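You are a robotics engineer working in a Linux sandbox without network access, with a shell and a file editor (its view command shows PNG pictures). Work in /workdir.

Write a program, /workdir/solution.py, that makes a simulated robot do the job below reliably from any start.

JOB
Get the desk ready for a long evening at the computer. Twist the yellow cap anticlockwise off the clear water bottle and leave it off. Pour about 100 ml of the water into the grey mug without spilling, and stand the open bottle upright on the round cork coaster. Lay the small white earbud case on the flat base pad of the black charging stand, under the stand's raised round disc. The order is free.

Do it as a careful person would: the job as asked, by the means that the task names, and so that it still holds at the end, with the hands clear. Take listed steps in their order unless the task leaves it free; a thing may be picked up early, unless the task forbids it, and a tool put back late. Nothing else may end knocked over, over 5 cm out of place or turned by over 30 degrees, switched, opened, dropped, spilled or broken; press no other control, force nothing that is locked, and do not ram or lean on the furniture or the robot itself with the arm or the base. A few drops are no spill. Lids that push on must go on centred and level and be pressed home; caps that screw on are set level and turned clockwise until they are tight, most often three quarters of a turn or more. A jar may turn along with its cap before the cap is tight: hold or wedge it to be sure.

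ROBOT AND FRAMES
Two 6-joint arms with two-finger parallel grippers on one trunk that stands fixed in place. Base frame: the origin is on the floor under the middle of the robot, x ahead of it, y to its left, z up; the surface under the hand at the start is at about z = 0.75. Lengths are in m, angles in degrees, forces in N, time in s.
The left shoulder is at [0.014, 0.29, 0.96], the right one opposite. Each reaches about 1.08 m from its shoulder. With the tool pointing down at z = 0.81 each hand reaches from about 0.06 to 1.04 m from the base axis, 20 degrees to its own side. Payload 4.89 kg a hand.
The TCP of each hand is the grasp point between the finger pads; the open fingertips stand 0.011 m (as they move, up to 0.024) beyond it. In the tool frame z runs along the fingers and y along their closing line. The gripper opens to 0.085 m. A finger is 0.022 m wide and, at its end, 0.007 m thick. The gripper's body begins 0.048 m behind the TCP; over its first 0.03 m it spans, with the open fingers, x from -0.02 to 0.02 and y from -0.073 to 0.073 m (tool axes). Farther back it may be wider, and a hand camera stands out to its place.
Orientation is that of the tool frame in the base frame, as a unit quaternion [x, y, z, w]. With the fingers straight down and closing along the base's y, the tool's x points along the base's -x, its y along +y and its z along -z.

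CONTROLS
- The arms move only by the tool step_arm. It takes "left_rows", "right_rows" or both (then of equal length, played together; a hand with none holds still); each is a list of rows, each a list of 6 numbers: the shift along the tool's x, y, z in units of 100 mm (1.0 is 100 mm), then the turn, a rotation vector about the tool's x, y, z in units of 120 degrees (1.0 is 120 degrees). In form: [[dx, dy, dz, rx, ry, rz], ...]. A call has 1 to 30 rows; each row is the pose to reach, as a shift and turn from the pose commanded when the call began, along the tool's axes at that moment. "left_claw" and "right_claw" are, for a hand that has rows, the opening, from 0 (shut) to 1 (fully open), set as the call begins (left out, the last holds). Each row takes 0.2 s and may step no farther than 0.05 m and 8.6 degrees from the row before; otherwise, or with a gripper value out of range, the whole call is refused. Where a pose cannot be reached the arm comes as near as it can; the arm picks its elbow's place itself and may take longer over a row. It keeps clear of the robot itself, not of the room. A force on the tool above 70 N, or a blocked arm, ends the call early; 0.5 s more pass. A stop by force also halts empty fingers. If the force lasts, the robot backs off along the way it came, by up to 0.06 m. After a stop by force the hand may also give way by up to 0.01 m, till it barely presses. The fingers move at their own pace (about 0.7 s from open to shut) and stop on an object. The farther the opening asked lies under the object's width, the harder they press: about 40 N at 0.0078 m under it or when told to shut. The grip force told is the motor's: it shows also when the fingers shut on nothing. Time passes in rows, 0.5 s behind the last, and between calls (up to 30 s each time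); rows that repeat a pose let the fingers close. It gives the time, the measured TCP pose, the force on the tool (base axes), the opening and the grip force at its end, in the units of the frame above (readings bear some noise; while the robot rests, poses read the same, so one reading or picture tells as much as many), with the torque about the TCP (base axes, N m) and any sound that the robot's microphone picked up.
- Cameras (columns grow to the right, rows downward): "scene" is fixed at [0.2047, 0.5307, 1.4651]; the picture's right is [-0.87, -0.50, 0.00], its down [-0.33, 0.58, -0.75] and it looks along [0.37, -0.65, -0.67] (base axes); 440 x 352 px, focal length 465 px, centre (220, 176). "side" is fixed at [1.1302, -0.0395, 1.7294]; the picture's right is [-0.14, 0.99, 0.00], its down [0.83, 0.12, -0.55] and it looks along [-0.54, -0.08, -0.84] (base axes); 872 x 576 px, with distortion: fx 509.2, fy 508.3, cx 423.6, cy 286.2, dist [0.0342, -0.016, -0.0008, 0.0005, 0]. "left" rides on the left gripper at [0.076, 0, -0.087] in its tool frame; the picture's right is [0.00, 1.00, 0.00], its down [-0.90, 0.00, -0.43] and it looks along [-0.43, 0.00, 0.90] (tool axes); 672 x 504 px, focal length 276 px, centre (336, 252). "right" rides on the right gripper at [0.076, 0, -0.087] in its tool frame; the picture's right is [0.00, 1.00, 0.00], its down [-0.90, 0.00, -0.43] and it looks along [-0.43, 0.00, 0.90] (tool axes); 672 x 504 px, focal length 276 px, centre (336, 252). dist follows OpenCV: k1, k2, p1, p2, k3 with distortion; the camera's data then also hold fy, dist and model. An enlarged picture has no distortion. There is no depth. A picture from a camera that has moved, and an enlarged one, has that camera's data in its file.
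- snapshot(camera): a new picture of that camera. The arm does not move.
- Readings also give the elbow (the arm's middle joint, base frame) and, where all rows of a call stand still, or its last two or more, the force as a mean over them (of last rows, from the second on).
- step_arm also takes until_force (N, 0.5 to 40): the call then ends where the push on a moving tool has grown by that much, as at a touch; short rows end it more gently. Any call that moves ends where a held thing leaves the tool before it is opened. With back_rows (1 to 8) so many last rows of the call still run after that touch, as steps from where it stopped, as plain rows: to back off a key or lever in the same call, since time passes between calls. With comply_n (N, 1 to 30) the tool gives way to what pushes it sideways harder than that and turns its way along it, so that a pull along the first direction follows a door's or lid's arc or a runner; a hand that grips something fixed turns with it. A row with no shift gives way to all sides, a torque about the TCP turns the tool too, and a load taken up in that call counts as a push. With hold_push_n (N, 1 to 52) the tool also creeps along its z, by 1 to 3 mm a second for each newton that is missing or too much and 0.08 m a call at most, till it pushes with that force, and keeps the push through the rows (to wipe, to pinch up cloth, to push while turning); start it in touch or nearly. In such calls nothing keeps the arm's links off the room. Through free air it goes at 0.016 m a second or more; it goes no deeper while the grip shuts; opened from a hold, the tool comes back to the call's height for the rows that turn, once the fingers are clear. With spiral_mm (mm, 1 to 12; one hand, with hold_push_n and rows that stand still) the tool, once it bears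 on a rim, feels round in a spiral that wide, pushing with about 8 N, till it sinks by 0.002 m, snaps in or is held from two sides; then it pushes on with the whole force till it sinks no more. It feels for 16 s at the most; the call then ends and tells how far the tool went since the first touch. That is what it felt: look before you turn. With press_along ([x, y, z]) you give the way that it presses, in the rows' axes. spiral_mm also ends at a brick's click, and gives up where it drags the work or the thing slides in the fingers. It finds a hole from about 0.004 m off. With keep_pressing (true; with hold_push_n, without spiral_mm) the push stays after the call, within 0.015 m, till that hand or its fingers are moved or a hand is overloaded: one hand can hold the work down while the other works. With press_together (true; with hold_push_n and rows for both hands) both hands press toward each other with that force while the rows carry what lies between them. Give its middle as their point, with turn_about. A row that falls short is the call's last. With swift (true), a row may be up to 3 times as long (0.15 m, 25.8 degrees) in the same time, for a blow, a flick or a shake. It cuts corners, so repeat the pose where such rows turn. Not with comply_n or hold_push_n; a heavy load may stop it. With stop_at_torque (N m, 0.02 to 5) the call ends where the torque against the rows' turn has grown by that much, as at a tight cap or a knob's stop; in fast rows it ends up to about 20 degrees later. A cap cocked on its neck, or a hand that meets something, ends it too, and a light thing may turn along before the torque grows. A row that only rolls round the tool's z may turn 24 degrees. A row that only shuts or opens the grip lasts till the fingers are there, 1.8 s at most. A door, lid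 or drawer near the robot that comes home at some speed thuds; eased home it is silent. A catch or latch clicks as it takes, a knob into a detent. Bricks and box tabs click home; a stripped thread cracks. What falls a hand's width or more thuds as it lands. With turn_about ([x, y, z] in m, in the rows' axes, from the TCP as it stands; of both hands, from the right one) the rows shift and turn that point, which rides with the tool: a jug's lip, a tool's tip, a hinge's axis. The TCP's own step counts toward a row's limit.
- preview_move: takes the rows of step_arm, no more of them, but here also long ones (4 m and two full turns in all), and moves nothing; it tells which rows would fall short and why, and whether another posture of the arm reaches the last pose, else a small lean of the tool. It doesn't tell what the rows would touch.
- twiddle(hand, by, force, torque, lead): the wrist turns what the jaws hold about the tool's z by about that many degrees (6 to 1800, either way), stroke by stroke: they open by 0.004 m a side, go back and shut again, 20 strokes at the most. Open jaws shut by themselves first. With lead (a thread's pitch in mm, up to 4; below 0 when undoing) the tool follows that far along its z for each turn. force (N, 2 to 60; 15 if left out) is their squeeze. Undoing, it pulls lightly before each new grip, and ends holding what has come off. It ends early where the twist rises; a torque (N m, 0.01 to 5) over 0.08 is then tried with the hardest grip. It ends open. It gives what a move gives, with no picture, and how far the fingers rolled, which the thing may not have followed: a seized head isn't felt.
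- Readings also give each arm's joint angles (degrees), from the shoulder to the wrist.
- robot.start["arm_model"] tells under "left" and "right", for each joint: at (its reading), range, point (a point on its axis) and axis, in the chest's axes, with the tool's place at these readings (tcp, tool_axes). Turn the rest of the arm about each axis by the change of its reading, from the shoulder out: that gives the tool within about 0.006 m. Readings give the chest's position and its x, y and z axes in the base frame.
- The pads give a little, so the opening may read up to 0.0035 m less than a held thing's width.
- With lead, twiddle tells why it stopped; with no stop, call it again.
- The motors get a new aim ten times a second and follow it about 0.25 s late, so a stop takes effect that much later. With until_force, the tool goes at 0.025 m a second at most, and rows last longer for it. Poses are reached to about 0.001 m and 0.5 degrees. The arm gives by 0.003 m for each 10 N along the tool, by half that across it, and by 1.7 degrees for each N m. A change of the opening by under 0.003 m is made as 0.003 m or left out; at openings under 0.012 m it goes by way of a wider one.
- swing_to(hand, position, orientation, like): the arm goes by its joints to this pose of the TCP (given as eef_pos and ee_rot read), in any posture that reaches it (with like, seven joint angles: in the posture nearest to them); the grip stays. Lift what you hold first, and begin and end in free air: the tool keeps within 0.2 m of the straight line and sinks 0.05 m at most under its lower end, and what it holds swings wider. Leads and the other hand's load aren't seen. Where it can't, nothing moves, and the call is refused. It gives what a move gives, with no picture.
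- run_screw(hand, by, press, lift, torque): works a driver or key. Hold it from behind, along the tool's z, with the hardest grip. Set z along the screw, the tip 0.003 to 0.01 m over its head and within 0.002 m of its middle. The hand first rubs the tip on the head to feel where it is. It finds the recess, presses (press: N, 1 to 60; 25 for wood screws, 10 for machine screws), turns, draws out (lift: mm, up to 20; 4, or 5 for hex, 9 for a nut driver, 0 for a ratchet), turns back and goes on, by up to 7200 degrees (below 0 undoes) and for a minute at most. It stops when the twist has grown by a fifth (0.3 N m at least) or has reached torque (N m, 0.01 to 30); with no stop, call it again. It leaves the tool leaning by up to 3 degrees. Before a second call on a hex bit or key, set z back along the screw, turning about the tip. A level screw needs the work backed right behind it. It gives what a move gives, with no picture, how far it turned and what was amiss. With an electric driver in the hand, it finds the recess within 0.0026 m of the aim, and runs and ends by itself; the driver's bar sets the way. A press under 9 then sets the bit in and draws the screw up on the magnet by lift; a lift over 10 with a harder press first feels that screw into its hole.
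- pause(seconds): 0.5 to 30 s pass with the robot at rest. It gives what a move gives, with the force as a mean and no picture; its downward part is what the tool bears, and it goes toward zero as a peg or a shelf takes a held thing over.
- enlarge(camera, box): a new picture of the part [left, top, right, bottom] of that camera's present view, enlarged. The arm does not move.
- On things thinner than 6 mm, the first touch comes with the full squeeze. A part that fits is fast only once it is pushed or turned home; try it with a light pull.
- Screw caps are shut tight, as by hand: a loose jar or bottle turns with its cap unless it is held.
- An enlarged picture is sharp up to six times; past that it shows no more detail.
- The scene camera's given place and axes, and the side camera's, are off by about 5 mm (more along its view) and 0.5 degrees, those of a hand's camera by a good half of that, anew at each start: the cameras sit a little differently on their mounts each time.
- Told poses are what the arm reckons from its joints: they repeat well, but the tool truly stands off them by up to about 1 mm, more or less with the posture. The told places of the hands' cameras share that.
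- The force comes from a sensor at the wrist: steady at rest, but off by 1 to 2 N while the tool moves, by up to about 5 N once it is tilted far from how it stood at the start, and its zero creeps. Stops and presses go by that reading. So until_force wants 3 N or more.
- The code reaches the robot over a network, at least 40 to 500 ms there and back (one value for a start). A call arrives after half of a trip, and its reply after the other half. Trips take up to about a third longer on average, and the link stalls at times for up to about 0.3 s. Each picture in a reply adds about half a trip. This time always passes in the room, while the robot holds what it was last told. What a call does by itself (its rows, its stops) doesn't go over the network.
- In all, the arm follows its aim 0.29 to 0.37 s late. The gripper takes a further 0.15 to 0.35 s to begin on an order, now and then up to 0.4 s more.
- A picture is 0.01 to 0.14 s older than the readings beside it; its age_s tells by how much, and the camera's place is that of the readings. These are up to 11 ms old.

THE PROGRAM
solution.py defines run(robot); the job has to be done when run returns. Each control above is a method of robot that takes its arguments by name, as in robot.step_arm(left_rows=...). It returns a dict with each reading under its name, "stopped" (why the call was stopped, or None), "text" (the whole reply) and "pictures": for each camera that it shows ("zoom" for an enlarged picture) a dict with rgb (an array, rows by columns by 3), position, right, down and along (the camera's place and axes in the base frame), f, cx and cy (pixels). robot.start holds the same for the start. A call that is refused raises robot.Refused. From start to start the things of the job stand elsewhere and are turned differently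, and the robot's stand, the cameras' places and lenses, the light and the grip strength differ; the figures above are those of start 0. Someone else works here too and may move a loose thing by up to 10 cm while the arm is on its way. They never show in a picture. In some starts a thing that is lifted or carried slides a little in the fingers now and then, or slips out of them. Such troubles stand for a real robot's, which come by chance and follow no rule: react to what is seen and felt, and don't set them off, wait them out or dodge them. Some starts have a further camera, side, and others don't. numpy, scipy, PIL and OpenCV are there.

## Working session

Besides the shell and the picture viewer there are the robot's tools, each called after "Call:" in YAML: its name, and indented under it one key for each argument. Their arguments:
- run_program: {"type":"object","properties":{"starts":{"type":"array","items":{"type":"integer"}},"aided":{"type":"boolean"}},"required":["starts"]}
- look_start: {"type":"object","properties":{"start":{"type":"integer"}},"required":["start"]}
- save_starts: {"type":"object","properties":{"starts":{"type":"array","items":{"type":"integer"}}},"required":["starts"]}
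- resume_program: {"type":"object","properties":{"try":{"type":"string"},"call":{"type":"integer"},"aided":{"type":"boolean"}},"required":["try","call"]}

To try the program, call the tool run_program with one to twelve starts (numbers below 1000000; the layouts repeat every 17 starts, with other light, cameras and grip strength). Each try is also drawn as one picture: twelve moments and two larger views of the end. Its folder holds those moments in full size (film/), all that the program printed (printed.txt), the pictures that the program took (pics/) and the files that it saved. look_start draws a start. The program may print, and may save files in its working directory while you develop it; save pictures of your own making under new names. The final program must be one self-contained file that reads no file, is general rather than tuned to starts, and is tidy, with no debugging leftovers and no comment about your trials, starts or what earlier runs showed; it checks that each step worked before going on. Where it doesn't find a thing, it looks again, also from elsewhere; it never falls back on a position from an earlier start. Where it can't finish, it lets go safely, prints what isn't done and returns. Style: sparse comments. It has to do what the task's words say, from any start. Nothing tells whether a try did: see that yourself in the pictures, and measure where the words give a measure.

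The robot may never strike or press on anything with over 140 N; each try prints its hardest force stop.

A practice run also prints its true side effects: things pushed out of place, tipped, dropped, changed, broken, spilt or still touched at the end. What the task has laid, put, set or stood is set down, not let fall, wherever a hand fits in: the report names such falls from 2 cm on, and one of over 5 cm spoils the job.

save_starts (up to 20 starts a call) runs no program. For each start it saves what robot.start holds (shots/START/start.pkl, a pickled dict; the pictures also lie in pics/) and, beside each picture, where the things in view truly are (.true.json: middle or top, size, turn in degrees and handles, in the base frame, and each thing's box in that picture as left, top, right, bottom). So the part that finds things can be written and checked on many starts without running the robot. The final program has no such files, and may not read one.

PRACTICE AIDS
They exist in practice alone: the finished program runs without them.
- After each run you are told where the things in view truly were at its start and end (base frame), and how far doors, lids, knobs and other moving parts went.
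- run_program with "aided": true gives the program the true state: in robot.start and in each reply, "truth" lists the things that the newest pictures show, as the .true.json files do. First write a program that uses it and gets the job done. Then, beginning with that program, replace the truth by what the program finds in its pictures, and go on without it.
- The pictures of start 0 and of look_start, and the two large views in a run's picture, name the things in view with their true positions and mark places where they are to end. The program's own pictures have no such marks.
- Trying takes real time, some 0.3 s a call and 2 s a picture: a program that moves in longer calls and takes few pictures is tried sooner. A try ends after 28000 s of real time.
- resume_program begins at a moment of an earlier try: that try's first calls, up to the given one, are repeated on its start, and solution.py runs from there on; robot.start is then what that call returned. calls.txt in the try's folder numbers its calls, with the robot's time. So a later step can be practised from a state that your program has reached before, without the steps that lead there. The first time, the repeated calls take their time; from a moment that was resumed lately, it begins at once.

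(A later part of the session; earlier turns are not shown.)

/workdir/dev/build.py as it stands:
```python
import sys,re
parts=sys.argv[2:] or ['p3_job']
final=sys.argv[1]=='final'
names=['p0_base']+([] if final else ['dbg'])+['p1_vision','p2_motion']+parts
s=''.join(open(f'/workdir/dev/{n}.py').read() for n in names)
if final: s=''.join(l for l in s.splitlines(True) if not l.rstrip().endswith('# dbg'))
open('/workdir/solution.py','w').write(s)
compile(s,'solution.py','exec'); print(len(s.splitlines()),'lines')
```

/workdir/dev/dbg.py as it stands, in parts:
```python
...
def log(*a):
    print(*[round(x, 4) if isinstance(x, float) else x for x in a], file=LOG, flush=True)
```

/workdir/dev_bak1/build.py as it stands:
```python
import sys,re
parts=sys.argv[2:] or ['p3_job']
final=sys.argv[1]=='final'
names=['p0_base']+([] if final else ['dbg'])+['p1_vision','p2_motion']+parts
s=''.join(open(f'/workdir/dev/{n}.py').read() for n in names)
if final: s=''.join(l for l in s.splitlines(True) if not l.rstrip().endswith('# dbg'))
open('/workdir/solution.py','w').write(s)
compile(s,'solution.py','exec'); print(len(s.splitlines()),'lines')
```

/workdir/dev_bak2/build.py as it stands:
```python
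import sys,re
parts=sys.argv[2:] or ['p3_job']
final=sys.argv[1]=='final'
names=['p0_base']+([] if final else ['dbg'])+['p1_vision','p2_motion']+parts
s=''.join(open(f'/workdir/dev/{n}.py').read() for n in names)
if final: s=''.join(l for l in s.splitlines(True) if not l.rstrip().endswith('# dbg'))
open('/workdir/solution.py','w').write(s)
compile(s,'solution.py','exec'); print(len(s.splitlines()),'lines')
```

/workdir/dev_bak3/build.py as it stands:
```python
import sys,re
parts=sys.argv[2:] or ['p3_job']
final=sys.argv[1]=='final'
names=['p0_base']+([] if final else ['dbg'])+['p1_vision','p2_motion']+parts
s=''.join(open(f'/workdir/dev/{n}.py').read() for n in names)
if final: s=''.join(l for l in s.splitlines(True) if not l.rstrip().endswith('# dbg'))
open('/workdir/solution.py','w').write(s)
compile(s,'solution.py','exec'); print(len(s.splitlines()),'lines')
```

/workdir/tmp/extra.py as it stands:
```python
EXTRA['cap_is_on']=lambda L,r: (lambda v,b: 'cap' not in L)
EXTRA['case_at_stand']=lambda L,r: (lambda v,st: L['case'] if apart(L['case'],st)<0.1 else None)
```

```bash
cd /workdir/tmp; for s in 76 71 68 73; do grep -E '^(label|seam)' ../runs/017_start$s/log.txt | awk '{printf "%s:%.4f/%.2f ", substr($1,1,1),$2,$3} END {print ""}'; done; cat ../runs/017_*/log.txt | grep '^label' | awk '{print $3, $4}' | sort -n | head -5; cat ../runs/017_*/log.txt | grep '^seam' | sort -k3 -n | head -4
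```

```text
l:0.0210/0.35 l:0.0215/0.32 l:0.0210/0.35 l:0.0205/0.30 l:0.0205/0.31 l:0.0200/0.25 l:0.0200/0.22 l:0.0200/0.29 l:0.0205/0.29 l:0.0205/0.25 s:0.0160/0.44 s:0.0153/0.72 
l:0.0205/0.28 l:0.0205/0.36 l:0.0190/0.23 l:0.0185/0.17 l:0.0185/0.20 l:0.0180/0.18 l:0.0185/0.23 l:0.0185/0.18 l:0.0180/0.18 l:0.0190/0.28 s:0.0158/0.63 s:0.0150/0.68 
l:0.0170/0.38 l:0.0175/0.45 l:0.0170/0.39 l:0.0170/0.30 l:0.0165/0.36 l:0.0170/0.39 l:0.0175/0.36 l:0.0165/0.34 l:0.0165/0.34 l:0.0170/0.41 l:0.0170/0.43 l:0.0170/0.45 s:0.0158/0.59 s:0.0158/0.75 
l:0.0240/0.40 l:0.0235/0.46 l:0.0235/0.34 l:0.0235/0.35 l:0.0230/0.36 l:0.0235/0.33 l:0.0235/0.28 l:0.0235/0.33 s:0.0158/0.63 s:0.0150/0.87 
0.10150209 0.004394684
0.105915986 0.0040933117
0.108459875 0.005956948
0.11432474 0.0063660517
0.11478091 0.004807744
seam 0.0155 0.3723135
seam 0.016 0.41261148
seam 0.016 0.43650484
seam 0.0158 0.45411253
```

```bash
cd /workdir/tmp; grep -v -e '^water' -e '^glance' ../runs/017_start76/log.txt | sed 's/the force on the tool changed by as much as was asked; the commanded pose now lies on the row.s line, as far along as the tool got//' | cut -c1-250 | tail -22; sed -n '84,104p' ../runs/017_start76/calls.txt | tr '\n' ';'; ls ../runs/017_start76/pics | grep 'left.png' | tr '\n' ' '; cat ../runs/017_start76/printed.txt
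```

```text
label 0.0205 0.29573128 0.004680097
label 0.0205 0.3050366 0.0054528173
label 0.02 0.250674 0.004512094
label 0.02 0.22265491 0.003859356
label 0.02 0.28948015 0.0043179896
label 0.0205 0.28589278 0.004490344
side 0.032 [  0.553    0.2617   0.846  -10.       0.       0.    ]
label 0.0205 0.2474529 0.005788319
stopped left stopped in row 12 (left hand):  [  0.5539   0.2621   0.8521 -10.       0.       0.    ] [  0.553    0.2617   0.834  -10.       0.       0.    ] [-0.1 -0.2  0.7] 0.058
stopped left stopped in row 3 (left hand):  [  0.5532   0.2619   0.8522 -10.       0.       0.    ] [  0.553    0.2617   0.834  -10.       0.       0.    ] [ 0.  -0.5  1.3] 0.058
stood [0.0002 0.0002 0.0062] [ 0.  -0.5  1.3]
bottle on coaster [0.5569 0.2625 0.    ] [0.5522 0.2604 0.    ]
on pad None [ 0.9978 -0.0255 11.2914]
slanted grasp 0.0191 [  0.6673  -0.3836   0.7755 -86.4179  50.     180.    ]
case held 0.058
seam 0.016 0.43650484
seam 0.0153 0.71701956
stopped right stopped in row 8 (right hand):  [  0.9952  -0.0253   0.7949  11.2914  50.     180.    ] [  0.9949  -0.0261   0.7845  11.2914  50.     180.    ] [ 2.5 -0.9 -1.6] 0.058
stopped right stopped in row 4 (right hand):  [  0.995   -0.0254   0.795   11.2914  50.     180.    ] [  0.9949  -0.0261   0.7845  11.2914  50.     180.    ] [ 2.8 -1.  -1.5] 0.058
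put case [0.0001 0.0007 0.0025] [ 2.8 -1.  -1.5] 0.058
on pad [ 0.9965 -0.0256  0.78  ] [ 0.9975 -0.0252 11.2669]
bottle on coaster [0.5572 0.2624 0.    ] [0.5523 0.2606 0.    ]
84 177.9 s step_arm;85 181.6 s pause;86 181.8 s snapshot;87 182.1 s enlarge;88 186.8 s step_arm;89 187.0 s enlarge;90 189.5 s step_arm;91 189.7 s snapshot;92 195.2 s step_arm;93 199.2 s step_arm;94 199.4 s enlarge;95 203.3 s step_arm;96 206.4 s step_arm;97 207.7 s step_arm;98 209.1 s step_arm;99 211.1 s step_arm;100 213.7 s step_arm;101 216.5 s step_arm;102 220.5 s step_arm;103 220.7 s enlarge;104 222.4 s step_arm;000_left.png 043_left.png 075_left.png 080_left.png 085_left.png 089_left.png 094_left.png 098_left.png 103_left.png 107_left.png 113_left.png The mug holds about 97 ml.
```

```bash
cd /workdir; python3 dev/build.py dev; cd tmp; python3 fake.py 3 | tail -1
```

```text
1475 lines
ok  sim 258s cpu 3s regrasp 1 carry {'cap': 0.25, 'bottle': 0.16, 'case': 0.08} 
```

Call:
run_program:
  starts: [78,79,80,81,82,83,84,85,86,87,88,94]

```text
start 78: the program ran to its end; ended at 363 s after 171 calls; force stops 0; side effects: none; picture: runs/018_start78/film.png
truly, at the start (base frame, m): water bottle middle [0.62, 0.202, 0.856], turned -35.0 degrees; mug middle [0.59, -0.459, 0.797], turned -10.0 degrees; coaster top [0.536, 0.055, 0.756], turned -99.0 degrees; earbud case middle [0.582, -0.249, 0.758], turned -97.0 degrees; charging stand base pad top [0.997, -0.074, 0.767], turned -79.0 degrees; lid middle [0.62, 0.202, 0.96], turned -35.0 degrees; earbud case lid middle [0.582, -0.249, 0.771], turned to -0.0 degrees (shut 0.0, open 105.0); desk lamp middle [0.696, 0.492, 0.955], turned 85.0 degrees; red usb stick middle [0.765, -0.376, 0.754], turned 45.0 degrees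; pen middle [0.733, -0.15, 0.755], turned -88.0 degrees; space bar middle [0.854, -0.317, 0.776], slid to -0.0 (shut 0.0, open 0.004); alt key middle [0.857, -0.245, 0.776], slid to -0.0 (shut 0.0, open 0.004); system key middle [0.858, -0.222, 0.776], slid to -0.0 (shut 0.0, open 0.004); long watch strap middle [0.777, -0.15, 0.752], turned to 0.8 degrees (shut -20.0, open 75.0); yellow pencil middle [0.792, 0.398, 0.828], turned -86.0 degrees; letter v key middle [0.874, -0.296, 0.776], slid to -0.0 (shut 0.0, open 0.004)
truly, at the end (base frame, m): water bottle middle [0.537, 0.053, 0.862], turned -55.0 degrees; mug middle [0.59, -0.459, 0.797], turned -10.0 degrees; coaster top [0.536, 0.055, 0.756], turned -99.0 degrees; earbud case middle [0.999, -0.074, 0.775], turned -79.0 degrees; charging stand base pad top [0.997, -0.074, 0.767], turned -79.0 degrees; computer plug middle [0.873, 0.559, 1.36], turned -11.0 degrees
truly, parts that move: earbud case lid turns from 0 (shut) to 105 (open) degrees: -0 at the start, -0 to -0 on the way, 0 at the end; space bar slides from 0 (shut) to 4 (open) mm: -0 at the start, -0 to -0 on the way, -0 at the end; alt key slides from 0 (shut) to 4 (open) mm: -0 at the start, -0 to -0 on the way, -0 at the end; system key slides from 0 (shut) to 4 (open) mm: -0 at the start, -0 to -0 on the way, -0 at the end; long watch strap turns from -20 (shut) to 75 (open) degrees: 0.8 at the start, 0.8 to 0.8 on the way, 0.8 at the end; letter v key slides from 0 (shut) to 4 (open) mm: -0 at the start, -0 to -0 on the way, -0 at the end; letter c key slides from 0 (shut) to 4 (open) mm: -0 at the start, -0 to -0 on the way, -0 at the end; control key slides from 0 (shut) to 4 (open) mm: -0 at the start, -0 to -0 on the way, -0 at the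 end
The mug holds about 97 ml.

start 79: the program ran to its end; ended at 596 s after 336 calls; force stops 0; side effects: none; picture: runs/018_start79/film.png
truly, at the start (base frame, m): water bottle middle [0.535, -0.03, 0.856], turned 30.0 degrees; mug middle [0.48, -0.313, 0.797], turned 85.0 degrees; coaster top [0.493, 0.411, 0.756], turned -133.0 degrees; earbud case middle [0.717, -0.188, 0.758], turned -53.0 degrees; charging stand base pad top [0.947, 0.026, 0.767], turned -79.0 degrees; lid middle [0.535, -0.03, 0.96], turned 30.0 degrees; earbud case lid middle [0.717, -0.188, 0.771], turned to -0.0 degrees (shut 0.0, open 105.0); red usb stick middle [0.715, -0.276, 0.754], turned 45.0 degrees; second alt key middle [0.801, -0.288, 0.776], slid to -0.0 (shut 0.0, open 0.004); function key middle [0.8, -0.312, 0.776], slid to -0.0 (shut 0.0, open 0.004); menu key middle [0.799, -0.336, 0.776], slid to -0.0 (shut 0.0, open 0.004); second control key middle [0.798, -0.359, 0.776], slid to -0.0 (shut 0.0, open 0.004); space bar middle [0.804, -0.217, 0.776], slid to -0.0 (shut 0.0, open 0.004); paint brush middle [0.717, -0.415, 0.758], turned -99.0 degrees; full-stop key middle [0.82, -0.291, 0.776], slid to -0.0 (shut 0.0, open 0.004); slash key middle [0.819, -0.31, 0.776], slid to -0.0 (shut 0.0, open 0.004)
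truly, at the end (base frame, m): water bottle middle [0.494, 0.413, 0.862], turned 105.0 degrees; mug middle [0.48, -0.313, 0.797], turned 85.0 degrees; coaster top [0.493, 0.411, 0.756], turned -133.0 degrees; earbud case middle [0.883, 0.181, 0.758], turned -55.0 degrees; charging stand base pad top [0.947, 0.026, 0.767], turned -79.0 degrees; computer plug middle [0.823, 0.659, 1.36], turned -11.0 degrees
truly, parts that move: earbud case lid turns from 0 (shut) to 105 (open) degrees: -0 at the start, -0 to 51 on the way, -0 at the end; second alt key slides from 0 (shut) to 4 (open) mm: -0 at the start, -0 to -0 on the way, -0 at the end; function key slides from 0 (shut) to 4 (open) mm: -0 at the start, -0 to -0 on the way, -0 at the end; menu key slides from 0 (shut) to 4 (open) mm: -0 at the start, -0 to -0 on the way, -0 at the end; second control key slides from 0 (shut) to 4 (open) mm: -0 at the start, -0 to -0 on the way, -0 at the end; space bar slides from 0 (shut) to 4 (open) mm: -0 at the start, -0 to -0 on the way, -0 at the end; full-stop key slides from 0 (shut) to 4 (open) mm: -0 at the start, -0 to -0 on the way, -0 at the end; slash key slides from 0 (shut) to 4 (open) mm: -0 at the start, -0 to -0 on the way, -0 at the end
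Not done: laying the earbud case on the stand; the case was not found
The mug holds about 102 ml.

start 80: the program ran to its end; ended at 414 s after 200 calls; force stops 0; side effects: none; picture: runs/018_start80/film.png
truly, at the start (base frame, m): water bottle middle [0.576, 0.076, 0.856], turned -8.0 degrees; mug middle [0.683, -0.239, 0.797], turned -3.0 degrees; coaster top [0.573, 0.302, 0.756], turned -73.0 degrees; earbud case middle [0.645, -0.034, 0.758], turned -177.0 degrees; charging stand base pad top [0.997, -0.024, 0.767], turned -79.0 degrees; lid middle [0.576, 0.076, 0.96], turned -8.0 degrees; coaster middle [0.573, 0.302, 0.753], turned -73.0 degrees; yellow pencil middle [0.792, 0.448, 0.828], turned -86.0 degrees; blue pencil middle [0.779, 0.448, 0.819], turned -86.0 degrees; blue phone middle [0.772, 0.155, 0.754], turned 11.0 degrees; desk lamp middle [0.696, 0.542, 0.955], turned 85.0 degrees; pen pot middle [0.778, 0.435, 0.799], turned -90.0 degrees
truly, at the end (base frame, m): water bottle middle [0.576, 0.3, 0.862], turned 10.0 degrees; mug middle [0.683, -0.239, 0.797], turned -3.0 degrees; coaster top [0.574, 0.304, 0.756], turned -73.0 degrees; earbud case middle [0.999, -0.024, 0.775], turned 101.0 degrees; charging stand base pad top [0.997, -0.024, 0.767], turned -79.0 degrees
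truly, parts that move: alt key slides from 0 (shut) to 4 (open) mm: -0 at the start, -0 to -0 on the way, -0 at the end; space bar slides from 0 (shut) to 4 (open) mm: -0 at the start, -0 to -0 on the way, -0 at the end; system key slides from 0 (shut) to 4 (open) mm: -0 at the start, -0 to -0 on the way, -0 at the end; letter c key slides from 0 (shut) to 4 (open) mm: -0 at the start, -0 to -0 on the way, -0 at the end; letter x key slides from 0 (shut) to 4 (open) mm: -0 at the start, -0 to -0 on the way, -0 at the end; letter v key slides from 0 (shut) to 4 (open) mm: -0 at the start, -0 to -0 on the way, -0 at the end; control key slides from 0 (shut) to 4 (open) mm: -0 at the start, -0 to -0 on the way, -0 at the end; letter z key slides from 0 (shut) to 4 (open) mm: -0 at the start, -0 to -0 on the way, -0 at the end
The mug holds about 95 ml.

start 81: the program ran to its end; ended at 355 s after 185 calls; force stops 0; side effects: none; picture: runs/018_start81/film.png
truly, at the start (base frame, m): water bottle middle [0.626, -0.119, 0.856], turned 143.0 degrees; mug middle [0.604, -0.363, 0.797], turned 32.0 degrees; coaster top [0.581, 0.339, 0.756], turned 69.0 degrees; earbud case middle [0.568, -0.253, 0.758], turned 151.0 degrees; charging stand base pad top [0.997, -0.024, 0.767], turned -79.0 degrees; lid middle [0.626, -0.119, 0.96], turned 143.0 degrees; earbud case lid middle [0.568, -0.253, 0.771], turned to -0.0 degrees (shut 0.0, open 105.0); blue phone middle [0.772, 0.155, 0.754], turned 11.0 degrees; coaster middle [0.581, 0.339, 0.753], turned 69.0 degrees; buckle watch strap middle [0.773, 0.018, 0.752], turned to 0.9 degrees (shut -20.0, open 75.0)
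truly, at the end (base frame, m): water bottle middle [0.581, 0.338, 0.862], turned 178.0 degrees; mug middle [0.604, -0.363, 0.797], turned 32.0 degrees; coaster top [0.581, 0.339, 0.756], turned 69.0 degrees; earbud case middle [1.0, -0.026, 0.775], turned -79.0 degrees; charging stand base pad top [0.997, -0.024, 0.767], turned -79.0 degrees; computer plug middle [0.873, 0.609, 1.36], turned -11.0 degrees
truly, parts that move: earbud case lid turns from 0 (shut) to 105 (open) degrees: -0 at the start, -0 to -0 on the way, -0 at the end; buckle watch strap turns from -20 (shut) to 75 (open) degrees: 0.9 at the start, 0.9 to 0.9 on the way, 0.9 at the end; alt key slides from 0 (shut) to 4 (open) mm: -0 at the start, -0 to -0 on the way, -0 at the end; space bar slides from 0 (shut) to 4 (open) mm: -0 at the start, -0 to -0 on the way, -0 at the end; system key slides from 0 (shut) to 4 (open) mm: -0 at the start, -0 to -0 on the way, -0 at the end; letter c key slides from 0 (shut) to 4 (open) mm: -0 at the start, -0 to -0 on the way, -0 at the end; letter x key slides from 0 (shut) to 4 (open) mm: -0 at the start, -0 to -0 on the way, -0 at the end; letter v key slides from 0 (shut) to 4 (open) mm: -0 at the start, -0 to -0 on the way, -0 at the end
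The mug holds about 103 ml.

start 82: the program ran to its end; ended at 290 s after 138 calls; force stops 0; side effects: none; picture: runs/018_start82/film.png
truly, at the start (base frame, m): water bottle middle [0.61, 0.027, 0.856], turned -115.0 degrees; mug middle [0.453, -0.263, 0.797], turned 98.0 degrees; coaster top [0.485, 0.192, 0.756], turned 154.0 degrees; earbud case middle [0.614, -0.415, 0.758], turned 166.0 degrees; charging stand base pad top [0.947, -0.074, 0.767], turned -79.0 degrees; lid middle [0.61, 0.027, 0.96], turned -115.0 degrees; earbud case lid middle [0.614, -0.415, 0.771], turned to -0.0 degrees (shut 0.0, open 105.0); space bar middle [0.804, -0.317, 0.776], slid to -0.0 (shut 0.0, open 0.004); red usb stick middle [0.715, -0.376, 0.754], turned 45.0 degrees; alt key middle [0.807, -0.245, 0.776], slid to -0.0 (shut 0.0, open 0.004); system key middle [0.808, -0.222, 0.776], slid to -0.0 (shut 0.0, open 0.004); letter v key middle [0.824, -0.296, 0.776], slid to -0.0 (shut 0.0, open 0.004); letter c key middle [0.824, -0.277, 0.776], slid to -0.0 (shut 0.0, open 0.004); letter b key middle [0.823, -0.315, 0.776], slid to -0.0 (shut 0.0, open 0.004); letter x key middle [0.825, -0.258, 0.776], slid to -0.0 (shut 0.0, open 0.004); letter n key middle [0.822, -0.334, 0.776], slid to -0.0 (shut 0.0, open 0.004)
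truly, at the end (base frame, m): water bottle middle [0.486, 0.191, 0.862], turned -135.0 degrees; mug middle [0.453, -0.263, 0.797], turned 98.0 degrees; coaster top [0.485, 0.192, 0.756], turned 154.0 degrees; earbud case middle [0.948, -0.073, 0.775], turned 102.0 degrees; charging stand base pad top [0.947, -0.074, 0.767], turned -79.0 degrees
truly, parts that move: earbud case lid turns from 0 (shut) to 105 (open) degrees: -0 at the start, -0 to -0 on the way, -0 at the end; space bar slides from 0 (shut) to 4 (open) mm: -0 at the start, -0 to -0 on the way, -0 at the end; alt key slides from 0 (shut) to 4 (open) mm: -0 at the start, -0 to -0 on the way, -0 at the end; system key slides from 0 (shut) to 4 (open) mm: -0 at the start, -0 to -0 on the way, -0 at the end; letter v key slides from 0 (shut) to 4 (open) mm: -0 at the start, -0 to -0 on the way, -0 at the end; letter c key slides from 0 (shut) to 4 (open) mm: -0 at the start, -0 to -0 on the way, -0 at the end; letter b key slides from 0 (shut) to 4 (open) mm: -0 at the start, -0 to -0 on the way, -0 at the end; letter x key slides from 0 (shut) to 4 (open) mm: -0 at the start, -0 to -0 on the way, -0 at the end
The mug holds about 102 ml.

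start 83: the program ran to its end; ended at 506 s after 288 calls; force stops 0; side effects: none; picture: runs/018_start83/film.png
truly, at the start (base frame, m): water bottle middle [0.576, -0.026, 0.856], turned 153.0 degrees; mug middle [0.522, -0.152, 0.797], turned 92.0 degrees; coaster top [0.642, 0.304, 0.756], turned 161.0 degrees; earbud case middle [0.65, -0.443, 0.758], turned -90.0 degrees; charging stand base pad top [0.997, -0.074, 0.767], turned -79.0 degrees; lid middle [0.576, -0.026, 0.96], turned 153.0 degrees; earbud case lid middle [0.65, -0.443, 0.771], turned to -0.0 degrees (shut 0.0, open 105.0); red usb stick middle [0.765, -0.376, 0.754], turned 45.0 degrees; paint brush middle [0.767, -0.515, 0.758], turned -99.0 degrees
truly, at the end (base frame, m): water bottle middle [0.646, 0.305, 0.862], turned -164.0 degrees; mug middle [0.522, -0.152, 0.797], turned 92.0 degrees; coaster top [0.642, 0.304, 0.756], turned 161.0 degrees; earbud case middle [1.0, -0.073, 0.775], turned -78.0 degrees; charging stand base pad top [0.997, -0.074, 0.767], turned -79.0 degrees; desk lamp middle [0.696, 0.492, 0.955], turned 85.0 degrees; coaster middle [0.642, 0.304, 0.753], turned 161.0 degrees; blue pencil middle [0.779, 0.399, 0.819], turned -86.0 degrees; yellow pencil middle [0.792, 0.398, 0.828], turned -86.0 degrees; pen pot middle [0.778, 0.385, 0.799], turned -90.0 degrees; desk lamp switch middle [0.635, 0.54, 0.772], slid to -0.0 (shut 0.0, open 0.002); desk lamp plug middle [0.784, 0.576, 0.9], turned -11.0 degrees; blue phone middle [0.772, 0.105, 0.754], turned 11.0 degrees; desk lamp cord middle [0.75, 0.569, 0.768]; marker pen middle [0.88, 0.448, 0.759], turned 14.0 degrees
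truly, parts that move: earbud case lid turns from 0 (shut) to 105 (open) degrees: -0 at the start, -0 to 0.3 on the way, 0 at the end; system key slides from 0 (shut) to 4 (open) mm: -0 at the start, -0 to -0 on the way, -0 at the end; alt key slides from 0 (shut) to 4 (open) mm: -0 at the start, -0 to -0 on the way, -0 at the end; control key slides from 0 (shut) to 4 (open) mm: -0 at the start, -0 to -0 on the way, -0 at the end; letter z key slides from 0 (shut) to 4 (open) mm: -0 at the start, -0 to -0 on the way, -0 at the end; shift key slides from 0 (shut) to 4 (open) mm: -0 at the start, -0 to -0 on the way, -0 at the end; letter x key slides from 0 (shut) to 4 (open) mm: -0 at the start, -0 to -0 on the way, -0 at the end; long watch strap turns from -20 (shut) to 75 (open) degrees: 0.8 at the start, 0.8 to 0.8 on the way, 0.8 at the end
Not done: opening the bottle, pouring and standing it on the coaster; the bottle cannot be watched
The mug holds about 4 ml.

start 84: the program ran to its end; ended at 964 s after 454 calls; force stops 0; side effects: none; picture: runs/018_start84/film.png
truly, at the start (base frame, m): water bottle middle [0.618, -0.068, 0.856], turned -165.0 degrees; mug middle [0.577, -0.279, 0.797], turned 87.0 degrees; coaster top [0.543, 0.131, 0.756], turned -131.0 degrees; earbud case middle [0.85, -0.123, 0.758], turned 40.0 degrees; charging stand base pad top [0.997, -0.074, 0.767], turned -79.0 degrees; lid middle [0.618, -0.068, 0.96], turned -165.0 degrees; red usb stick middle [0.765, -0.376, 0.754], turned 45.0 degrees; pen middle [0.733, -0.15, 0.755], turned -88.0 degrees; space bar middle [0.854, -0.317, 0.776], slid to -0.0 (shut 0.0, open 0.004); alt key middle [0.857, -0.245, 0.776], slid to -0.0 (shut 0.0,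 open 0.004); system key middle [0.858, -0.222, 0.776], slid to -0.0 (shut 0.0, open 0.004); second alt key middle [0.851, -0.388, 0.776], slid to -0.0 (shut 0.0, open 0.004); letter v key middle [0.874, -0.296, 0.776], slid to -0.0 (shut 0.0, open 0.004); letter b key middle [0.873, -0.315, 0.776], slid to -0.0 (shut 0.0, open 0.004); letter c key middle [0.874, -0.277, 0.776], slid to -0.0 (shut 0.0, open 0.004); letter n key middle [0.872, -0.334, 0.776], slid to -0.0 (shut 0.0, open 0.004)
truly, at the end (base frame, m): water bottle middle [0.546, 0.127, 0.862], turned -155.0 degrees; mug middle [0.577, -0.279, 0.797], turned 87.0 degrees; coaster top [0.542, 0.13, 0.756], turned -131.0 degrees; earbud case middle [0.617, -0.112, 0.772], turned 118.0 degrees; charging stand base pad top [0.997, -0.074, 0.767], turned -79.0 degrees
truly, parts that move: space bar slides from 0 (shut) to 4 (open) mm: -0 at the start, -0 to -0 on the way, -0 at the end; alt key slides from 0 (shut) to 4 (open) mm: -0 at the start, -0 to -0 on the way, -0 at the end; system key slides from 0 (shut) to 4 (open) mm: -0 at the start, -0 to -0 on the way, -0 at the end; second alt key slides from 0 (shut) to 4 (open) mm: -0 at the start, -0 to -0 on the way, -0 at the end; letter v key slides from 0 (shut) to 4 (open) mm: -0 at the start, -0 to -0 on the way, -0 at the end; letter b key slides from 0 (shut) to 4 (open) mm: -0 at the start, -0 to -0 on the way, -0 at the end; letter c key slides from 0 (shut) to 4 (open) mm: -0 at the start, -0 to -0 on the way, -0 at the end; letter n key slides from 0 (shut) to 4 (open) mm: -0 at the start, -0 to -0 on the way, -0 at the end
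Not done: laying the earbud case on the stand; the case was not found
The mug holds about 95 ml.

start 85: the program ran to its end; ended at 652 s after 339 calls; force stops 0; side effects: spilled 24 ml or g; something was spilt; picture: runs/018_start85/film.png
truly, at the start (base frame, m): water bottle middle [0.492, -0.046, 0.856], turned -132.0 degrees; mug middle [0.587, -0.364, 0.797], turned 90.0 degrees; coaster top [0.504, 0.116, 0.756], turned 124.0 degrees; earbud case middle [0.627, -0.252, 0.758], turned -160.0 degrees; charging stand base pad top [0.947, -0.074, 0.767], turned -79.0 degrees; lid middle [0.492, -0.046, 0.96], turned -132.0 degrees; earbud case lid middle [0.627, -0.252, 0.771], turned to -0.0 degrees (shut 0.0, open 105.0); coaster middle [0.504, 0.116, 0.753], turned 124.0 degrees; red usb stick middle [0.715, -0.376, 0.754], turned 45.0 degrees; space bar middle [0.804, -0.317, 0.776], slid to -0.0 (shut 0.0, open 0.004); second alt key middle [0.801, -0.388, 0.776], slid to -0.0 (shut 0.0, open 0.004); alt key middle [0.807, -0.245, 0.776], slid to -0.0 (shut 0.0, open 0.004); pen middle [0.683, -0.15, 0.755], turned -88.0 degrees; letter b key middle [0.823, -0.315, 0.776], slid to -0.0 (shut 0.0, open 0.004); letter n key middle [0.822, -0.334, 0.776], slid to -0.0 (shut 0.0, open 0.004); letter v key middle [0.824, -0.296, 0.776], slid to -0.0 (shut 0.0, open 0.004)
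truly, at the end (base frame, m): water bottle middle [0.504, 0.111, 0.862], turned -130.0 degrees; mug middle [0.587, -0.364, 0.797], turned 90.0 degrees; coaster top [0.504, 0.113, 0.756], turned 124.0 degrees; earbud case middle [0.947, -0.076, 0.775], turned -79.0 degrees; charging stand base pad top [0.947, -0.074, 0.767], turned -79.0 degrees
truly, parts that move: earbud case lid turns from 0 (shut) to 105 (open) degrees: -0 at the start, -0 to -0 on the way, -0 at the end; space bar slides from 0 (shut) to 4 (open) mm: -0 at the start, -0 to -0 on the way, -0 at the end; second alt key slides from 0 (shut) to 4 (open) mm: -0 at the start, -0 to -0 on the way, -0 at the end; alt key slides from 0 (shut) to 4 (open) mm: -0 at the start, -0 to -0 on the way, -0 at the end; letter b key slides from 0 (shut) to 4 (open) mm: -0 at the start, -0 to -0 on the way, -0 at the end; letter n key slides from 0 (shut) to 4 (open) mm: -0 at the start, -0 to -0 on the way, -0 at the end; letter v key slides from 0 (shut) to 4 (open) mm: -0 at the start, -0 to -0 on the way, -0 at the end; function key slides from 0 (shut) to 4 (open) mm: -0 at the start, -0 to -0 on the way, -0 at the end
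The mug holds about 93 ml.

start 86: the program ran to its end; ended at 331 s after 155 calls; force stops 0; side effects: none; picture: runs/018_start86/film.png
truly, at the start (base frame, m): water bottle middle [0.634, -0.092, 0.856], turned -153.0 degrees; mug middle [0.612, -0.293, 0.797], turned 54.0 degrees; coaster top [0.611, 0.133, 0.756], turned -152.0 degrees; earbud case middle [0.608, -0.451, 0.758], turned 18.0 degrees; charging stand base pad top [0.997, -0.074, 0.767], turned -79.0 degrees; lid middle [0.634, -0.092, 0.96], turned -153.0 degrees; coaster middle [0.611, 0.133, 0.753], turned -152.0 degrees; earbud case lid middle [0.608, -0.451, 0.771], turned to -0.0 degrees (shut 0.0, open 105.0)
truly, at the end (base frame, m): water bottle middle [0.612, 0.13, 0.862], turned -158.0 degrees; mug middle [0.612, -0.293, 0.797], turned 54.0 degrees; coaster top [0.611, 0.133, 0.756], turned -152.0 degrees; earbud case middle [0.999, -0.075, 0.775], turned 101.0 degrees; charging stand base pad top [0.997, -0.074, 0.767], turned -79.0 degrees
truly, parts that move: earbud case lid turns from 0 (shut) to 105 (open) degrees: -0 at the start, -0 to -0 on the way, -0 at the end; system key slides from 0 (shut) to 4 (open) mm: -0 at the start, -0 to -0 on the way, -0 at the end; alt key slides from 0 (shut) to 4 (open) mm: -0 at the start, -0 to -0 on the way, -0 at the end; control key slides from 0 (shut) to 4 (open) mm: -0 at the start, -0 to -0 on the way, -0 at the end; letter z key slides from 0 (shut) to 4 (open) mm: -0 at the start, -0 to -0 on the way, -0 at the end; shift key slides from 0 (shut) to 4 (open) mm: -0 at the start, -0 to -0 on the way, -0 at the end; letter x key slides from 0 (shut) to 4 (open) mm: -0 at the start, -0 to -0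 on the way, -0 at the end; letter c key slides from 0 (shut) to 4 (open) mm: -0 at the start, -0 to -0 on the way, -0 at the end
The mug holds about 103 ml.

start 87: the program ran to its end; ended at 340 s after 151 calls; force stops 0; side effects: none; picture: runs/018_start87/film.png
truly, at the start (base frame, m): water bottle middle [0.52, 0.12, 0.856], turned 42.0 degrees; mug middle [0.633, -0.21, 0.797], turned -53.0 degrees; coaster top [0.549, 0.378, 0.756], turned 168.0 degrees; earbud case middle [0.597, -0.05, 0.758], turned -33.0 degrees; charging stand base pad top [0.997, 0.026, 0.767], turned -79.0 degrees; lid middle [0.52, 0.12, 0.96], turned 42.0 degrees; desk lamp middle [0.696, 0.592, 0.955], turned 85.0 degrees; earbud case lid middle [0.597, -0.05, 0.771], turned to -0.0 degrees (shut 0.0, open 105.0); coaster middle [0.549, 0.378, 0.753], turned 168.0 degrees
truly, at the end (base frame, m): water bottle middle [0.55, 0.378, 0.862], turned 77.0 degrees; mug middle [0.633, -0.21, 0.797], turned -53.0 degrees; coaster top [0.549, 0.378, 0.756], turned 168.0 degrees; earbud case middle [0.999, 0.026, 0.775], turned -78.0 degrees; charging stand base pad top [0.997, 0.026, 0.767], turned -79.0 degrees
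truly, parts that move: earbud case lid turns from 0 (shut) to 105 (open) degrees: -0 at the start, -0 to -0 on the way, -0 at the end; space bar slides from 0 (shut) to 4 (open) mm: -0 at the start, -0 to -0 on the way, -0 at the end; second alt key slides from 0 (shut) to 4 (open) mm: -0 at the start, -0 to -0 on the way, -0 at the end; letter n key slides from 0 (shut) to 4 (open) mm: -0 at the start, -0 to -0 on the way, -0 at the end; letter b key slides from 0 (shut) to 4 (open) mm: -0 at the start, -0 to -0 on the way, -0 at the end; letter m key slides from 0 (shut) to 4 (open) mm: -0 at the start, -0 to -0 on the way, -0 at the end; letter v key slides from 0 (shut) to 4 (open) mm: -0 at the start, -0 to -0 on the way, -0 at the end; alt key slides from 0 (shut) to 4 (open) mm: -0 at the start, -0 to -0 on the way, -0 at the end
The mug holds about 102 ml.

start 88: the program ran to its end; ended at 326 s after 166 calls; force stops 0; side effects: none; picture: runs/018_start88/film.png
truly, at the start (base frame, m): water bottle middle [0.47, 0.054, 0.856], turned 143.0 degrees; mug middle [0.57, -0.126, 0.797], turned -38.0 degrees; coaster top [0.494, 0.166, 0.756], turned 87.0 degrees; earbud case middle [0.795, -0.076, 0.758], turned 112.0 degrees; charging stand base pad top [0.947, -0.024, 0.767], turned -79.0 degrees; lid middle [0.47, 0.054, 0.96], turned 143.0 degrees; coaster middle [0.494, 0.166, 0.753], turned 87.0 degrees; desk lamp middle [0.646, 0.542, 0.955], turned 85.0 degrees; pen middle [0.683, -0.1, 0.755], turned -88.0 degrees; red usb stick middle [0.715, -0.326, 0.754], turned 45.0 degrees
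truly, at the end (base frame, m): water bottle middle [0.494, 0.165, 0.862], turned 152.0 degrees; mug middle [0.57, -0.126, 0.797], turned -38.0 degrees; coaster top [0.494, 0.166, 0.756], turned 87.0 degrees; earbud case middle [0.951, -0.025, 0.775], turned 100.0 degrees; charging stand base pad top [0.947, -0.024, 0.767], turned -79.0 degrees
truly, parts that move: alt key slides from 0 (shut) to 4 (open) mm: -0 at the start, -0 to -0 on the way, -0 at the end; space bar slides from 0 (shut) to 4 (open) mm: -0 at the start, -0 to -0 on the way, -0 at the end; system key slides from 0 (shut) to 4 (open) mm: -0 at the start, -0 to -0 on the way, -0 at the end; monitor turns from -4 (shut) to 20 (open) degrees: -0 at the start, -0 to -0 on the way, -0 at the end; letter c key slides from 0 (shut) to 4 (open) mm: -0 at the start, -0 to -0 on the way, -0 at the end; letter x key slides from 0 (shut) to 4 (open) mm: -0 at the start, -0 to -0 on the way, -0 at the end; letter v key slides from 0 (shut) to 4 (open) mm: -0 at the start, -0 to -0 on the way, -0 at the end; letter z key slides from 0 (shut) to 4 (open) mm: -0 at the start, -0 to -0 on the way, -0 at the end
The mug holds about 109 ml.

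start 94: the program ran to its end; ended at 269 s after 138 calls; force stops 0; side effects: none; picture: runs/018_start94/film.png
truly, at the start (base frame, m): water bottle middle [0.584, -0.065, 0.856], turned 50.0 degrees; mug middle [0.533, -0.165, 0.797], turned -177.0 degrees; coaster top [0.508, 0.133, 0.756], turned 52.0 degrees; earbud case middle [0.535, -0.285, 0.758], turned 151.0 degrees; charging stand base pad top [0.947, -0.074, 0.767], turned -79.0 degrees; lid middle [0.584, -0.065, 0.96], turned 50.0 degrees; earbud case lid middle [0.535, -0.285, 0.771], turned to -0.0 degrees (shut 0.0, open 105.0); red usb stick middle [0.715, -0.376, 0.754], turned 45.0 degrees; pen middle [0.683, -0.15, 0.755], turned -88.0 degrees; long watch strap middle [0.727, -0.15, 0.752], turned to 0.8 degrees (shut -20.0, open 75.0); space bar middle [0.804, -0.317, 0.776], slid to -0.0 (shut 0.0, open 0.004); alt key middle [0.807, -0.245, 0.776], slid to -0.0 (shut 0.0, open 0.004); coaster middle [0.508, 0.133, 0.753], turned 52.0 degrees; system key middle [0.808, -0.221, 0.776], slid to -0.0 (shut 0.0, open 0.004); second alt key middle [0.801, -0.388, 0.776], slid to -0.0 (shut 0.0, open 0.004); letter v key middle [0.824, -0.296, 0.776], slid to -0.0 (shut 0.0, open 0.004)
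truly, at the end (base frame, m): water bottle middle [0.508, 0.132, 0.862], turned 90.0 degrees; mug middle [0.533, -0.165, 0.797], turned -176.0 degrees; coaster top [0.508, 0.133, 0.756], turned 52.0 degrees; earbud case middle [0.952, -0.076, 0.775], turned 101.0 degrees; charging stand base pad top [0.947, -0.074, 0.767], turned -79.0 degrees
truly, parts that move: earbud case lid turns from 0 (shut) to 105 (open) degrees: -0 at the start, -0 to -0 on the way, -0 at the end; long watch strap turns from -20 (shut) to 75 (open) degrees: 0.8 at the start, 0.8 to 0.8 on the way, 0.8 at the end; space bar slides from 0 (shut) to 4 (open) mm: -0 at the start, -0 to -0 on the way, -0 at the end; alt key slides from 0 (shut) to 4 (open) mm: -0 at the start, -0 to -0 on the way, -0 at the end; system key slides from 0 (shut) to 4 (open) mm: -0 at the start, -0 to -0 on the way, -0 at the end; second alt key slides from 0 (shut) to 4 (open) mm: -0 at the start, -0 to -0 on the way, -0 at the end; letter v key slides from 0 (shut) to 4 (open) mm: -0 at the start, -0 to -0 on the way, -0 at the end; control key slides from 0 (shut) to 4 (open) mm: -0 at the start, -0 to -0 on the way, -0 at the end
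The mug holds about 107 ml.
```

```bash
cd /workdir/tmp; cat > l.sh <<'E'
grep -v -e '^share' -e '^stand ' /workdir/runs/$1/log.txt | sed -E 's/the force on the tool changed by as much as was asked; the commanded pose now lies on the row.s line, as far along as the tool got/F/; s/np.float64//g; s/\(right hand\)|\(left hand\)//; s/ +/ /g; s/([0-9]\.[0-9]{4})[0-9]+/\1/g' | cut -c1-${2:-170}
E
bash l.sh 018_start85 | awk '/^label/{printf "L%s/%.2f ",$2,$3; next} /^glance mug/{printf "m[%s %s] ", $(NF-4),$(NF-3); next} /^water/{printf "W%.1f:%.0f\n",$2,$3; next} {print}' | head -130
```

```text
mount [-0.0028 -0.0004 -0.0033 0.001 -0.0014 -0.0053] [1.0812 1.0155 0.9012]
survey 0.424 {'bottle': array([ 0.489, -0.047, 0. ]), 'mug': array([ 0.586, -0.384, 0. ]), 'coaster': array([0.504, 0.112, 0. ]), 'case': array([ 0.626, -0.254, 15. ])}
glance stand [ 0.966 -0.116] [ 0.9479 -0.0768 11.4908] puck
glance coaster [0.504 0.112] [0.5041 0.1135 0. ] coaster
m[0.5868 -0.3843] glance bottle [ 0.489 -0.047] [ 0.492 -0.0486 0. ] bottle
side 0.026 [ 0.492 -0.0486 0.84 -35. 0. 0. ]
glance bottle [ 0.492 -0.0486] [ 0.4917 -0.0484 0. ] bottle
glance bottle [ 0.492 -0.0486] [ 0.4918 -0.0484 0. ] bottle
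glance bottle [ 0.492 -0.0486] [ 0.4918 -0.0484 0. ] bottle
L0.021/0.19 glance bottle [ 0.492 -0.0486] [ 0.4918 -0.0498 0. ] bottle
cap top 0.8856
it has come off its thread and is still held .5, 111.6, 89.8, -153.6]
right_elbow: [0.136, -0.3732, 1.3748]
chest position: [0.0001, 0.0, 0.96]
chest axes: [[1.0, 0.0, 0.0], [0.0, 1.0, 0.0], [0.0, 0.0, 1.0]]
fingers rolled: -380.0
strokes: 3
stopped: it has come off its thread and is still held [27.0, 12.1, 0.0, 99.5, 111.6, 89.8, -153.6] 0.0317
stopped right stopped in row 21 : F [ 0.62 -0.0798 0.7746 31.2637 90. 180. ] [ 0.62 -0.08 0.768 31.2637 90. 180. ] [-0.2 0.2 0. ] 0.0317
stopped right stopped in row 3 : F [ 0.6201 -0.0797 0.7746 31.2637 90. 180. ] [ 0.62 -0.08 0.768 31.2637 90. 180. ] [-0.6 0.6 0.1] 0.0317
put cap [ 0.0001 0.0003 -0.0014] [-0.6 0.6 0.1] 0.0317
glance bottle [ 0.4918 -0.0498] [ 0.492 -0.0498 0. ] neck
cap top 0.0
m[0.5866 -0.3843] pour plan ((-0.1128), (array([ 0.5866, -0.3843, 0. ]), -56, -1, 0.035), array([ 0.6365, -0.3506, 1.0141, -146. , 90. , 180. ]))
L0.0185/0.24 m[0.5857 -0.3846] W0.2:0
L0.017/0.14 m[0.5863 -0.3848] W45.1:0
L0.0165/0.09 m[0.5858 -0.3847] W70.2:0
L0.017/0.09 m[0.5858 -0.3847] W75.1:0
L0.0095/0.09 m[0.5858 -0.3846] W0.1:0
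L0.01/0.22 side 0.032 [ 0.5041 0.1135 0.846 -25. 0. 0. ]
L0.01/0.19 glance coaster [0.5041 0.1135] [0.5033 0.1119 0. ] coaster
stopped left stopped in row 13 : F [ 0.5044 0.1136 0.8605 -25. 0. 0. ] [ 0.5041 0.1135 0.834 -25. 0. 0. ] [ 0.4 0.5 -4.4] 0.058
stopped left stopped in row 3 : F [ 0.5044 0.1136 0.8605 -25. 0. 0. ] [ 0.5041 0.1135 0.834 -25. 0. 0. ] [ 0.6 1. -4.5] 0.058
stood [0.0003 0.0001 0.0145] [ 0.6 1. -4.5]
m[0.5867 -0.3842] glance bottle [0.5044 0.1136] [0.5083 0.1116 0. ] neck
side 0.032 [ 0.5083 0.1116 0.846 -25. 0. 0. ]
glance bottle [0.5083 0.1116] [0.5077 0.111 0. ] neck
glance bottle [0.5083 0.1116] [0.5078 0.1108 0. ] neck
glance bottle [0.5083 0.1116] [0.5086 0.112 0. ] neck
L0.0205/0.36 glance bottle [0.5083 0.1116] [0.5086 0.1104 0. ] neck
cap top 0.0
m[0.587 -0.384] pour plan ((-0.1132), (array([ 0.587, -0.384, 0. ]), -56, -1, 0.035), array([ 0.6368, -0.3504, 1.0141, -146. , 90. , 180. ]))
L0.003/0.10 m[0.5856 -0.385] W0.4:0
L0.0035/0.12 side 0.032 [ 0.5033 0.1119 0.846 -25. 0. 0. ]
L0.0035/0.09 glance coaster [0.5033 0.1119] [0.5025 0.1113 0. ] coaster
stopped left stopped in row 17 : F [ 0.5037 0.1119 0.8581 -25. 0. 0. ] [ 0.5033 0.1119 0.834 -25. 0. 0. ] [ 0.4 0.5 -4.5] 0.058
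stopped left stopped in row 3 : F [ 0.5039 0.1118 0.858 -25. 0. 0. ] [ 0.5033 0.1119 0.834 -25. 0. 0. ] [ 0.5 0.7 -5. ] 0.058
stood [ 0.0006 -0.0001 0.012 ] [ 0.5 0.7 -5. ]
m[0.5867 -0.3841] glance bottle [0.5039 0.1118] [0.5078 0.1095 0. ] neck
side 0.032 [ 0.5078 0.1095 0.846 -25. 0. 0. ]
glance bottle [0.5078 0.1095] [0.5071 0.1092 0. ] neck
glance bottle [0.5078 0.1095] [0.5082 0.1102 0. ] neck
glance bottle [0.5078 0.1095] [0.5072 0.1089 0. ] neck
L0.0195/0.32 glance bottle [0.5078 0.1095] [0.5081 0.1082 0. ] neck
cap top 0.0
m[0.587 -0.3841] pour plan ((-0.1132), (array([ 0.587 , -0.3841, 0. ]), -56, -1, 0.035), array([ 0.6368, -0.3505, 1.0141, -146. , 90. , 180. ]))
L0.0205/0.25 m[0.5862 -0.3847] W0.2:0
L0.0205/0.15 m[0.5865 -0.3848] W45.1:0
L0.019/0.16 m[0.5858 -0.3846] W70.0:0
L0.0195/0.13 m[0.5858 -0.3846] W75.2:0
L0.012/0.09 m[0.5858 -0.3846] W78.3:0
L0.0115/0.11 m[0.5859 -0.3846] W0.2:0
L0.0115/0.30 side 0.032 [ 0.5025 0.1113 0.846 -25. 0. 0. ]
L0.0115/0.21 glance coaster [0.5025 0.1113] [0.5039 0.1109 0. ] coaster
stopped left stopped in row 16 : F [ 0.5031 0.1115 0.8513 -25. 0. 0. ] [ 0.5025 0.1113 0.834 -25. 0. 0. ] [ 0.7 0.6 -4.1] 0.058
stopped left stopped in row 2 : F [ 0.5029 0.1115 0.8515 -25. 0. 0. ] [ 0.5025 0.1113 0.834 -25. 0. 0. ] [ 0.9 1. -4.8] 0.058
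stood [0.0004 0.0002 0.0055] [ 0.9 1. -4.8]
trouble the bottle kept sliding or did not stay on the coaster
m[0.5869 -0.3842] glance bottle [0.5029 0.1115] [0.5041 0.1098 0. ] neck
side 0.032 [ 0.5041 0.1098 0.846 -25. 0. 0. ]
glance bottle [0.5041 0.1098] [0.5049 0.1103 0. ] neck
glance bottle [0.5041 0.1098] [0.5048 0.1104 0. ] neck
glance bottle [0.5041 0.1098] [0.504 0.1092 0. ] neck
L0.0205/0.30 glance bottle [0.5041 0.1098] [0.5046 0.1081 0. ] neck
cap top 0.0
m[0.5868 -0.3841] pour plan ((-0.1132), (array([ 0.5868, -0.3841, 0. ]), -56, -1, 0.035), array([ 0.6367, -0.3505, 1.0141, -146. , 90. , 180. ]))
L-0.0045/0.02 m[0.5859 -0.3846] W0.2:0
L-0.0055/0.03 m[0.5862 -0.3848] W45.1:0
L-0.005/0.02 m[0.5856 -0.3846] W70.1:0
L-0.0045/0.02 m[0.5856 -0.3846] W75.1:0
L-0.005/0.02 m[0.5855 -0.3846] W78.2:0
L-0.005/0.02 m[0.5855 -0.3846] W80.2:0
L-0.005/0.03 m[0.5855 -0.3846] W82.0:10
L-0.0055/0.02 m[0.5856 -0.3846] W84.4:46
L-0.0055/0.02 m[0.5857 -0.3848] W86.5:83
L-0.006/0.02 m[0.5855 -0.3847] W86.9:94
m[0.5862 -0.3849] W0.2:93
side 0.032 [ 0.5039 0.1109 0.846 -25. 0. 0. ]
L0.0235/0.01 glance coaster [0.5039 0.1109] [0.5034 0.1099 0. ] coaster
stopped left stopped in row 8 : F [ 0.5048 0.1108 0.8587 -25. 0. 0. ] [ 0.5039 0.1109 0.834 -25. 0. 0. ] [ 0.8 0.7 -0.9] 0.058
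stopped left stopped in row 3 : F [ 0.5049 0.1108 0.8587 -25. 0. 0. ] [ 0.5039 0.1109 0.834 -25. 0. 0. ] [1. 0.3 0.2] 0.058
stood [ 0.001 -0.0001 0.0127] [1. 0.3 0.2]
glance bottle [0.5049 0.1108] None
glance bottle ((0.5244), (0.1003)) [0.5239 0.1012 0. ] neck
glance coaster [0.5034 0.1099] [0.5038 0.1111 0. ] coaster
bottle on coaster [0.5239 0.1012 0. ] [0.5038 0.1111 0. ]
m[0.5869 -0.3841] glance bottle [0.5239 0.1012] [0.5238 0.1012 0. ] neck
side 0.032 [ 0.5238 0.1012 0.846 -25. 0. 0. ]
glance bottle [0.5238 0.1012] [0.5245 0.1017 0. ] neck
glance bottle [0.5238 0.1012] [0.5244 0.1018 0. ] neck
glance bottle [0.5238 0.1012] [0.5244 0.1016 0. ] neck
L0.0205/0.24 side 0.032 [ 0.5038 0.1111 0.846 -25. 0. 0. ]
L0.0205/0.19 glance coaster [0.5038 0.1111] [0.504 0.1096 0. ] coaster
stopped left stopped in row 15 : F [ 0.5046 0.1106 0.8464 -25. 0. 0. ] [ 0.5038 0.1111 0.834 -25. 0. 0. ] [ 0.5 0.8 -1.1] 0.058
stopped left stopped in row 3 : F [ 0.5046 0.1108 0.8464 -25. 0. 0. ] [ 0.5038 0.1111 0.834 -25. 0. 0. ] [ 0.6 0.7 -0.5] 0.058
stood [ 0.0008 -0.0003 0.0004] [ 0.6 0.7 -0.5]
glance bottle [0.5046 0.1108] [0.5054 0.1099 0. ] neck
glance coaster [0.504 0.1096] [0.5032 0.1099 0. ] coaster
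bottle on coaster [0.5054 0.1099 0. ] [0.5032 0.1099 0. ]
m[0.5864 -0.3841] glance stand [ 0.9479 -0.0768] [ 0.9484 -0.0766 11.2906] puck
on pad None [ 0.9484 -0.0766 11.2906]
glance case [ 0.626 -0.254] [ 0.6267 -0.2545 20.3103] case
slanted grasp 0.0191 [ 0.6256 -0.2517 0.7755 -69.6897 50. 180. ]
case held 0.058
seam 0.0158 0.5968
seam 0.0155 0.8067
stopped right stopped in row 8 : F [ 0.9464 -0.0768 0.7949 11.2906 50. 180. ] [ 0.9455 -0.0772 0.7845 11.2906 50. 180. ] [-1.1 1.4 -0.5] 0.058
stopped right stopped in row 4 : F [ 0.9462 -0.0767 0.7949 11.2906 50. 180. ] [ 0.9455 -0.0772 0.7845 11.2906 50. 180. ] [-1. 1.2 -0.4] 0.058
put case [0.0007 0.0005 0.0024] [-1. 1.2 -0.4] 0.058
glance stand [ 0.9484 -0.0766] [ 0.948 -0.0765 11.1994] puck
on pad [ 0.9473 -0.0771 0.78 ] [ 0.948 -0.0765 11.1994]
glance bottle [0.5054 0.1099] [0.5053 0.1099 0. ] neck
glance coaster [0.5032 0.1099] [0.5031 0.1096 0. ] coaster
bottle on coaster [0.5053 0.1099 0. ] [0.5031 0.1096 0. ]
```

```bash
cd /workdir/tmp; python3 - <<'E'
import glob,cv2,numpy as np
F=sorted(glob.glob('/workdir/runs/018_start85/pics/*_left.png'))[1:]
print(len(F))
sel=[0,1,5,6,7,8,9,10,11,12,13,17,18,20,21,22,25,30,32,33]
ims=[]
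for k in sel:
    im=cv2.imread(F[k])[:440,216:456]; im=cv2.resize(im,(180,330),interpolation=cv2.INTER_AREA); cv2.putText(im,f'{k}:'+F[k].split('/')[-1][:3],(3,320),0,0.5,(0,255,255),1); ims.append(im)
cv2.imwrite('a.png',np.vstack([np.hstack(ims[:10]),np.hstack(ims[10:])]))
E
```

```text
35
```

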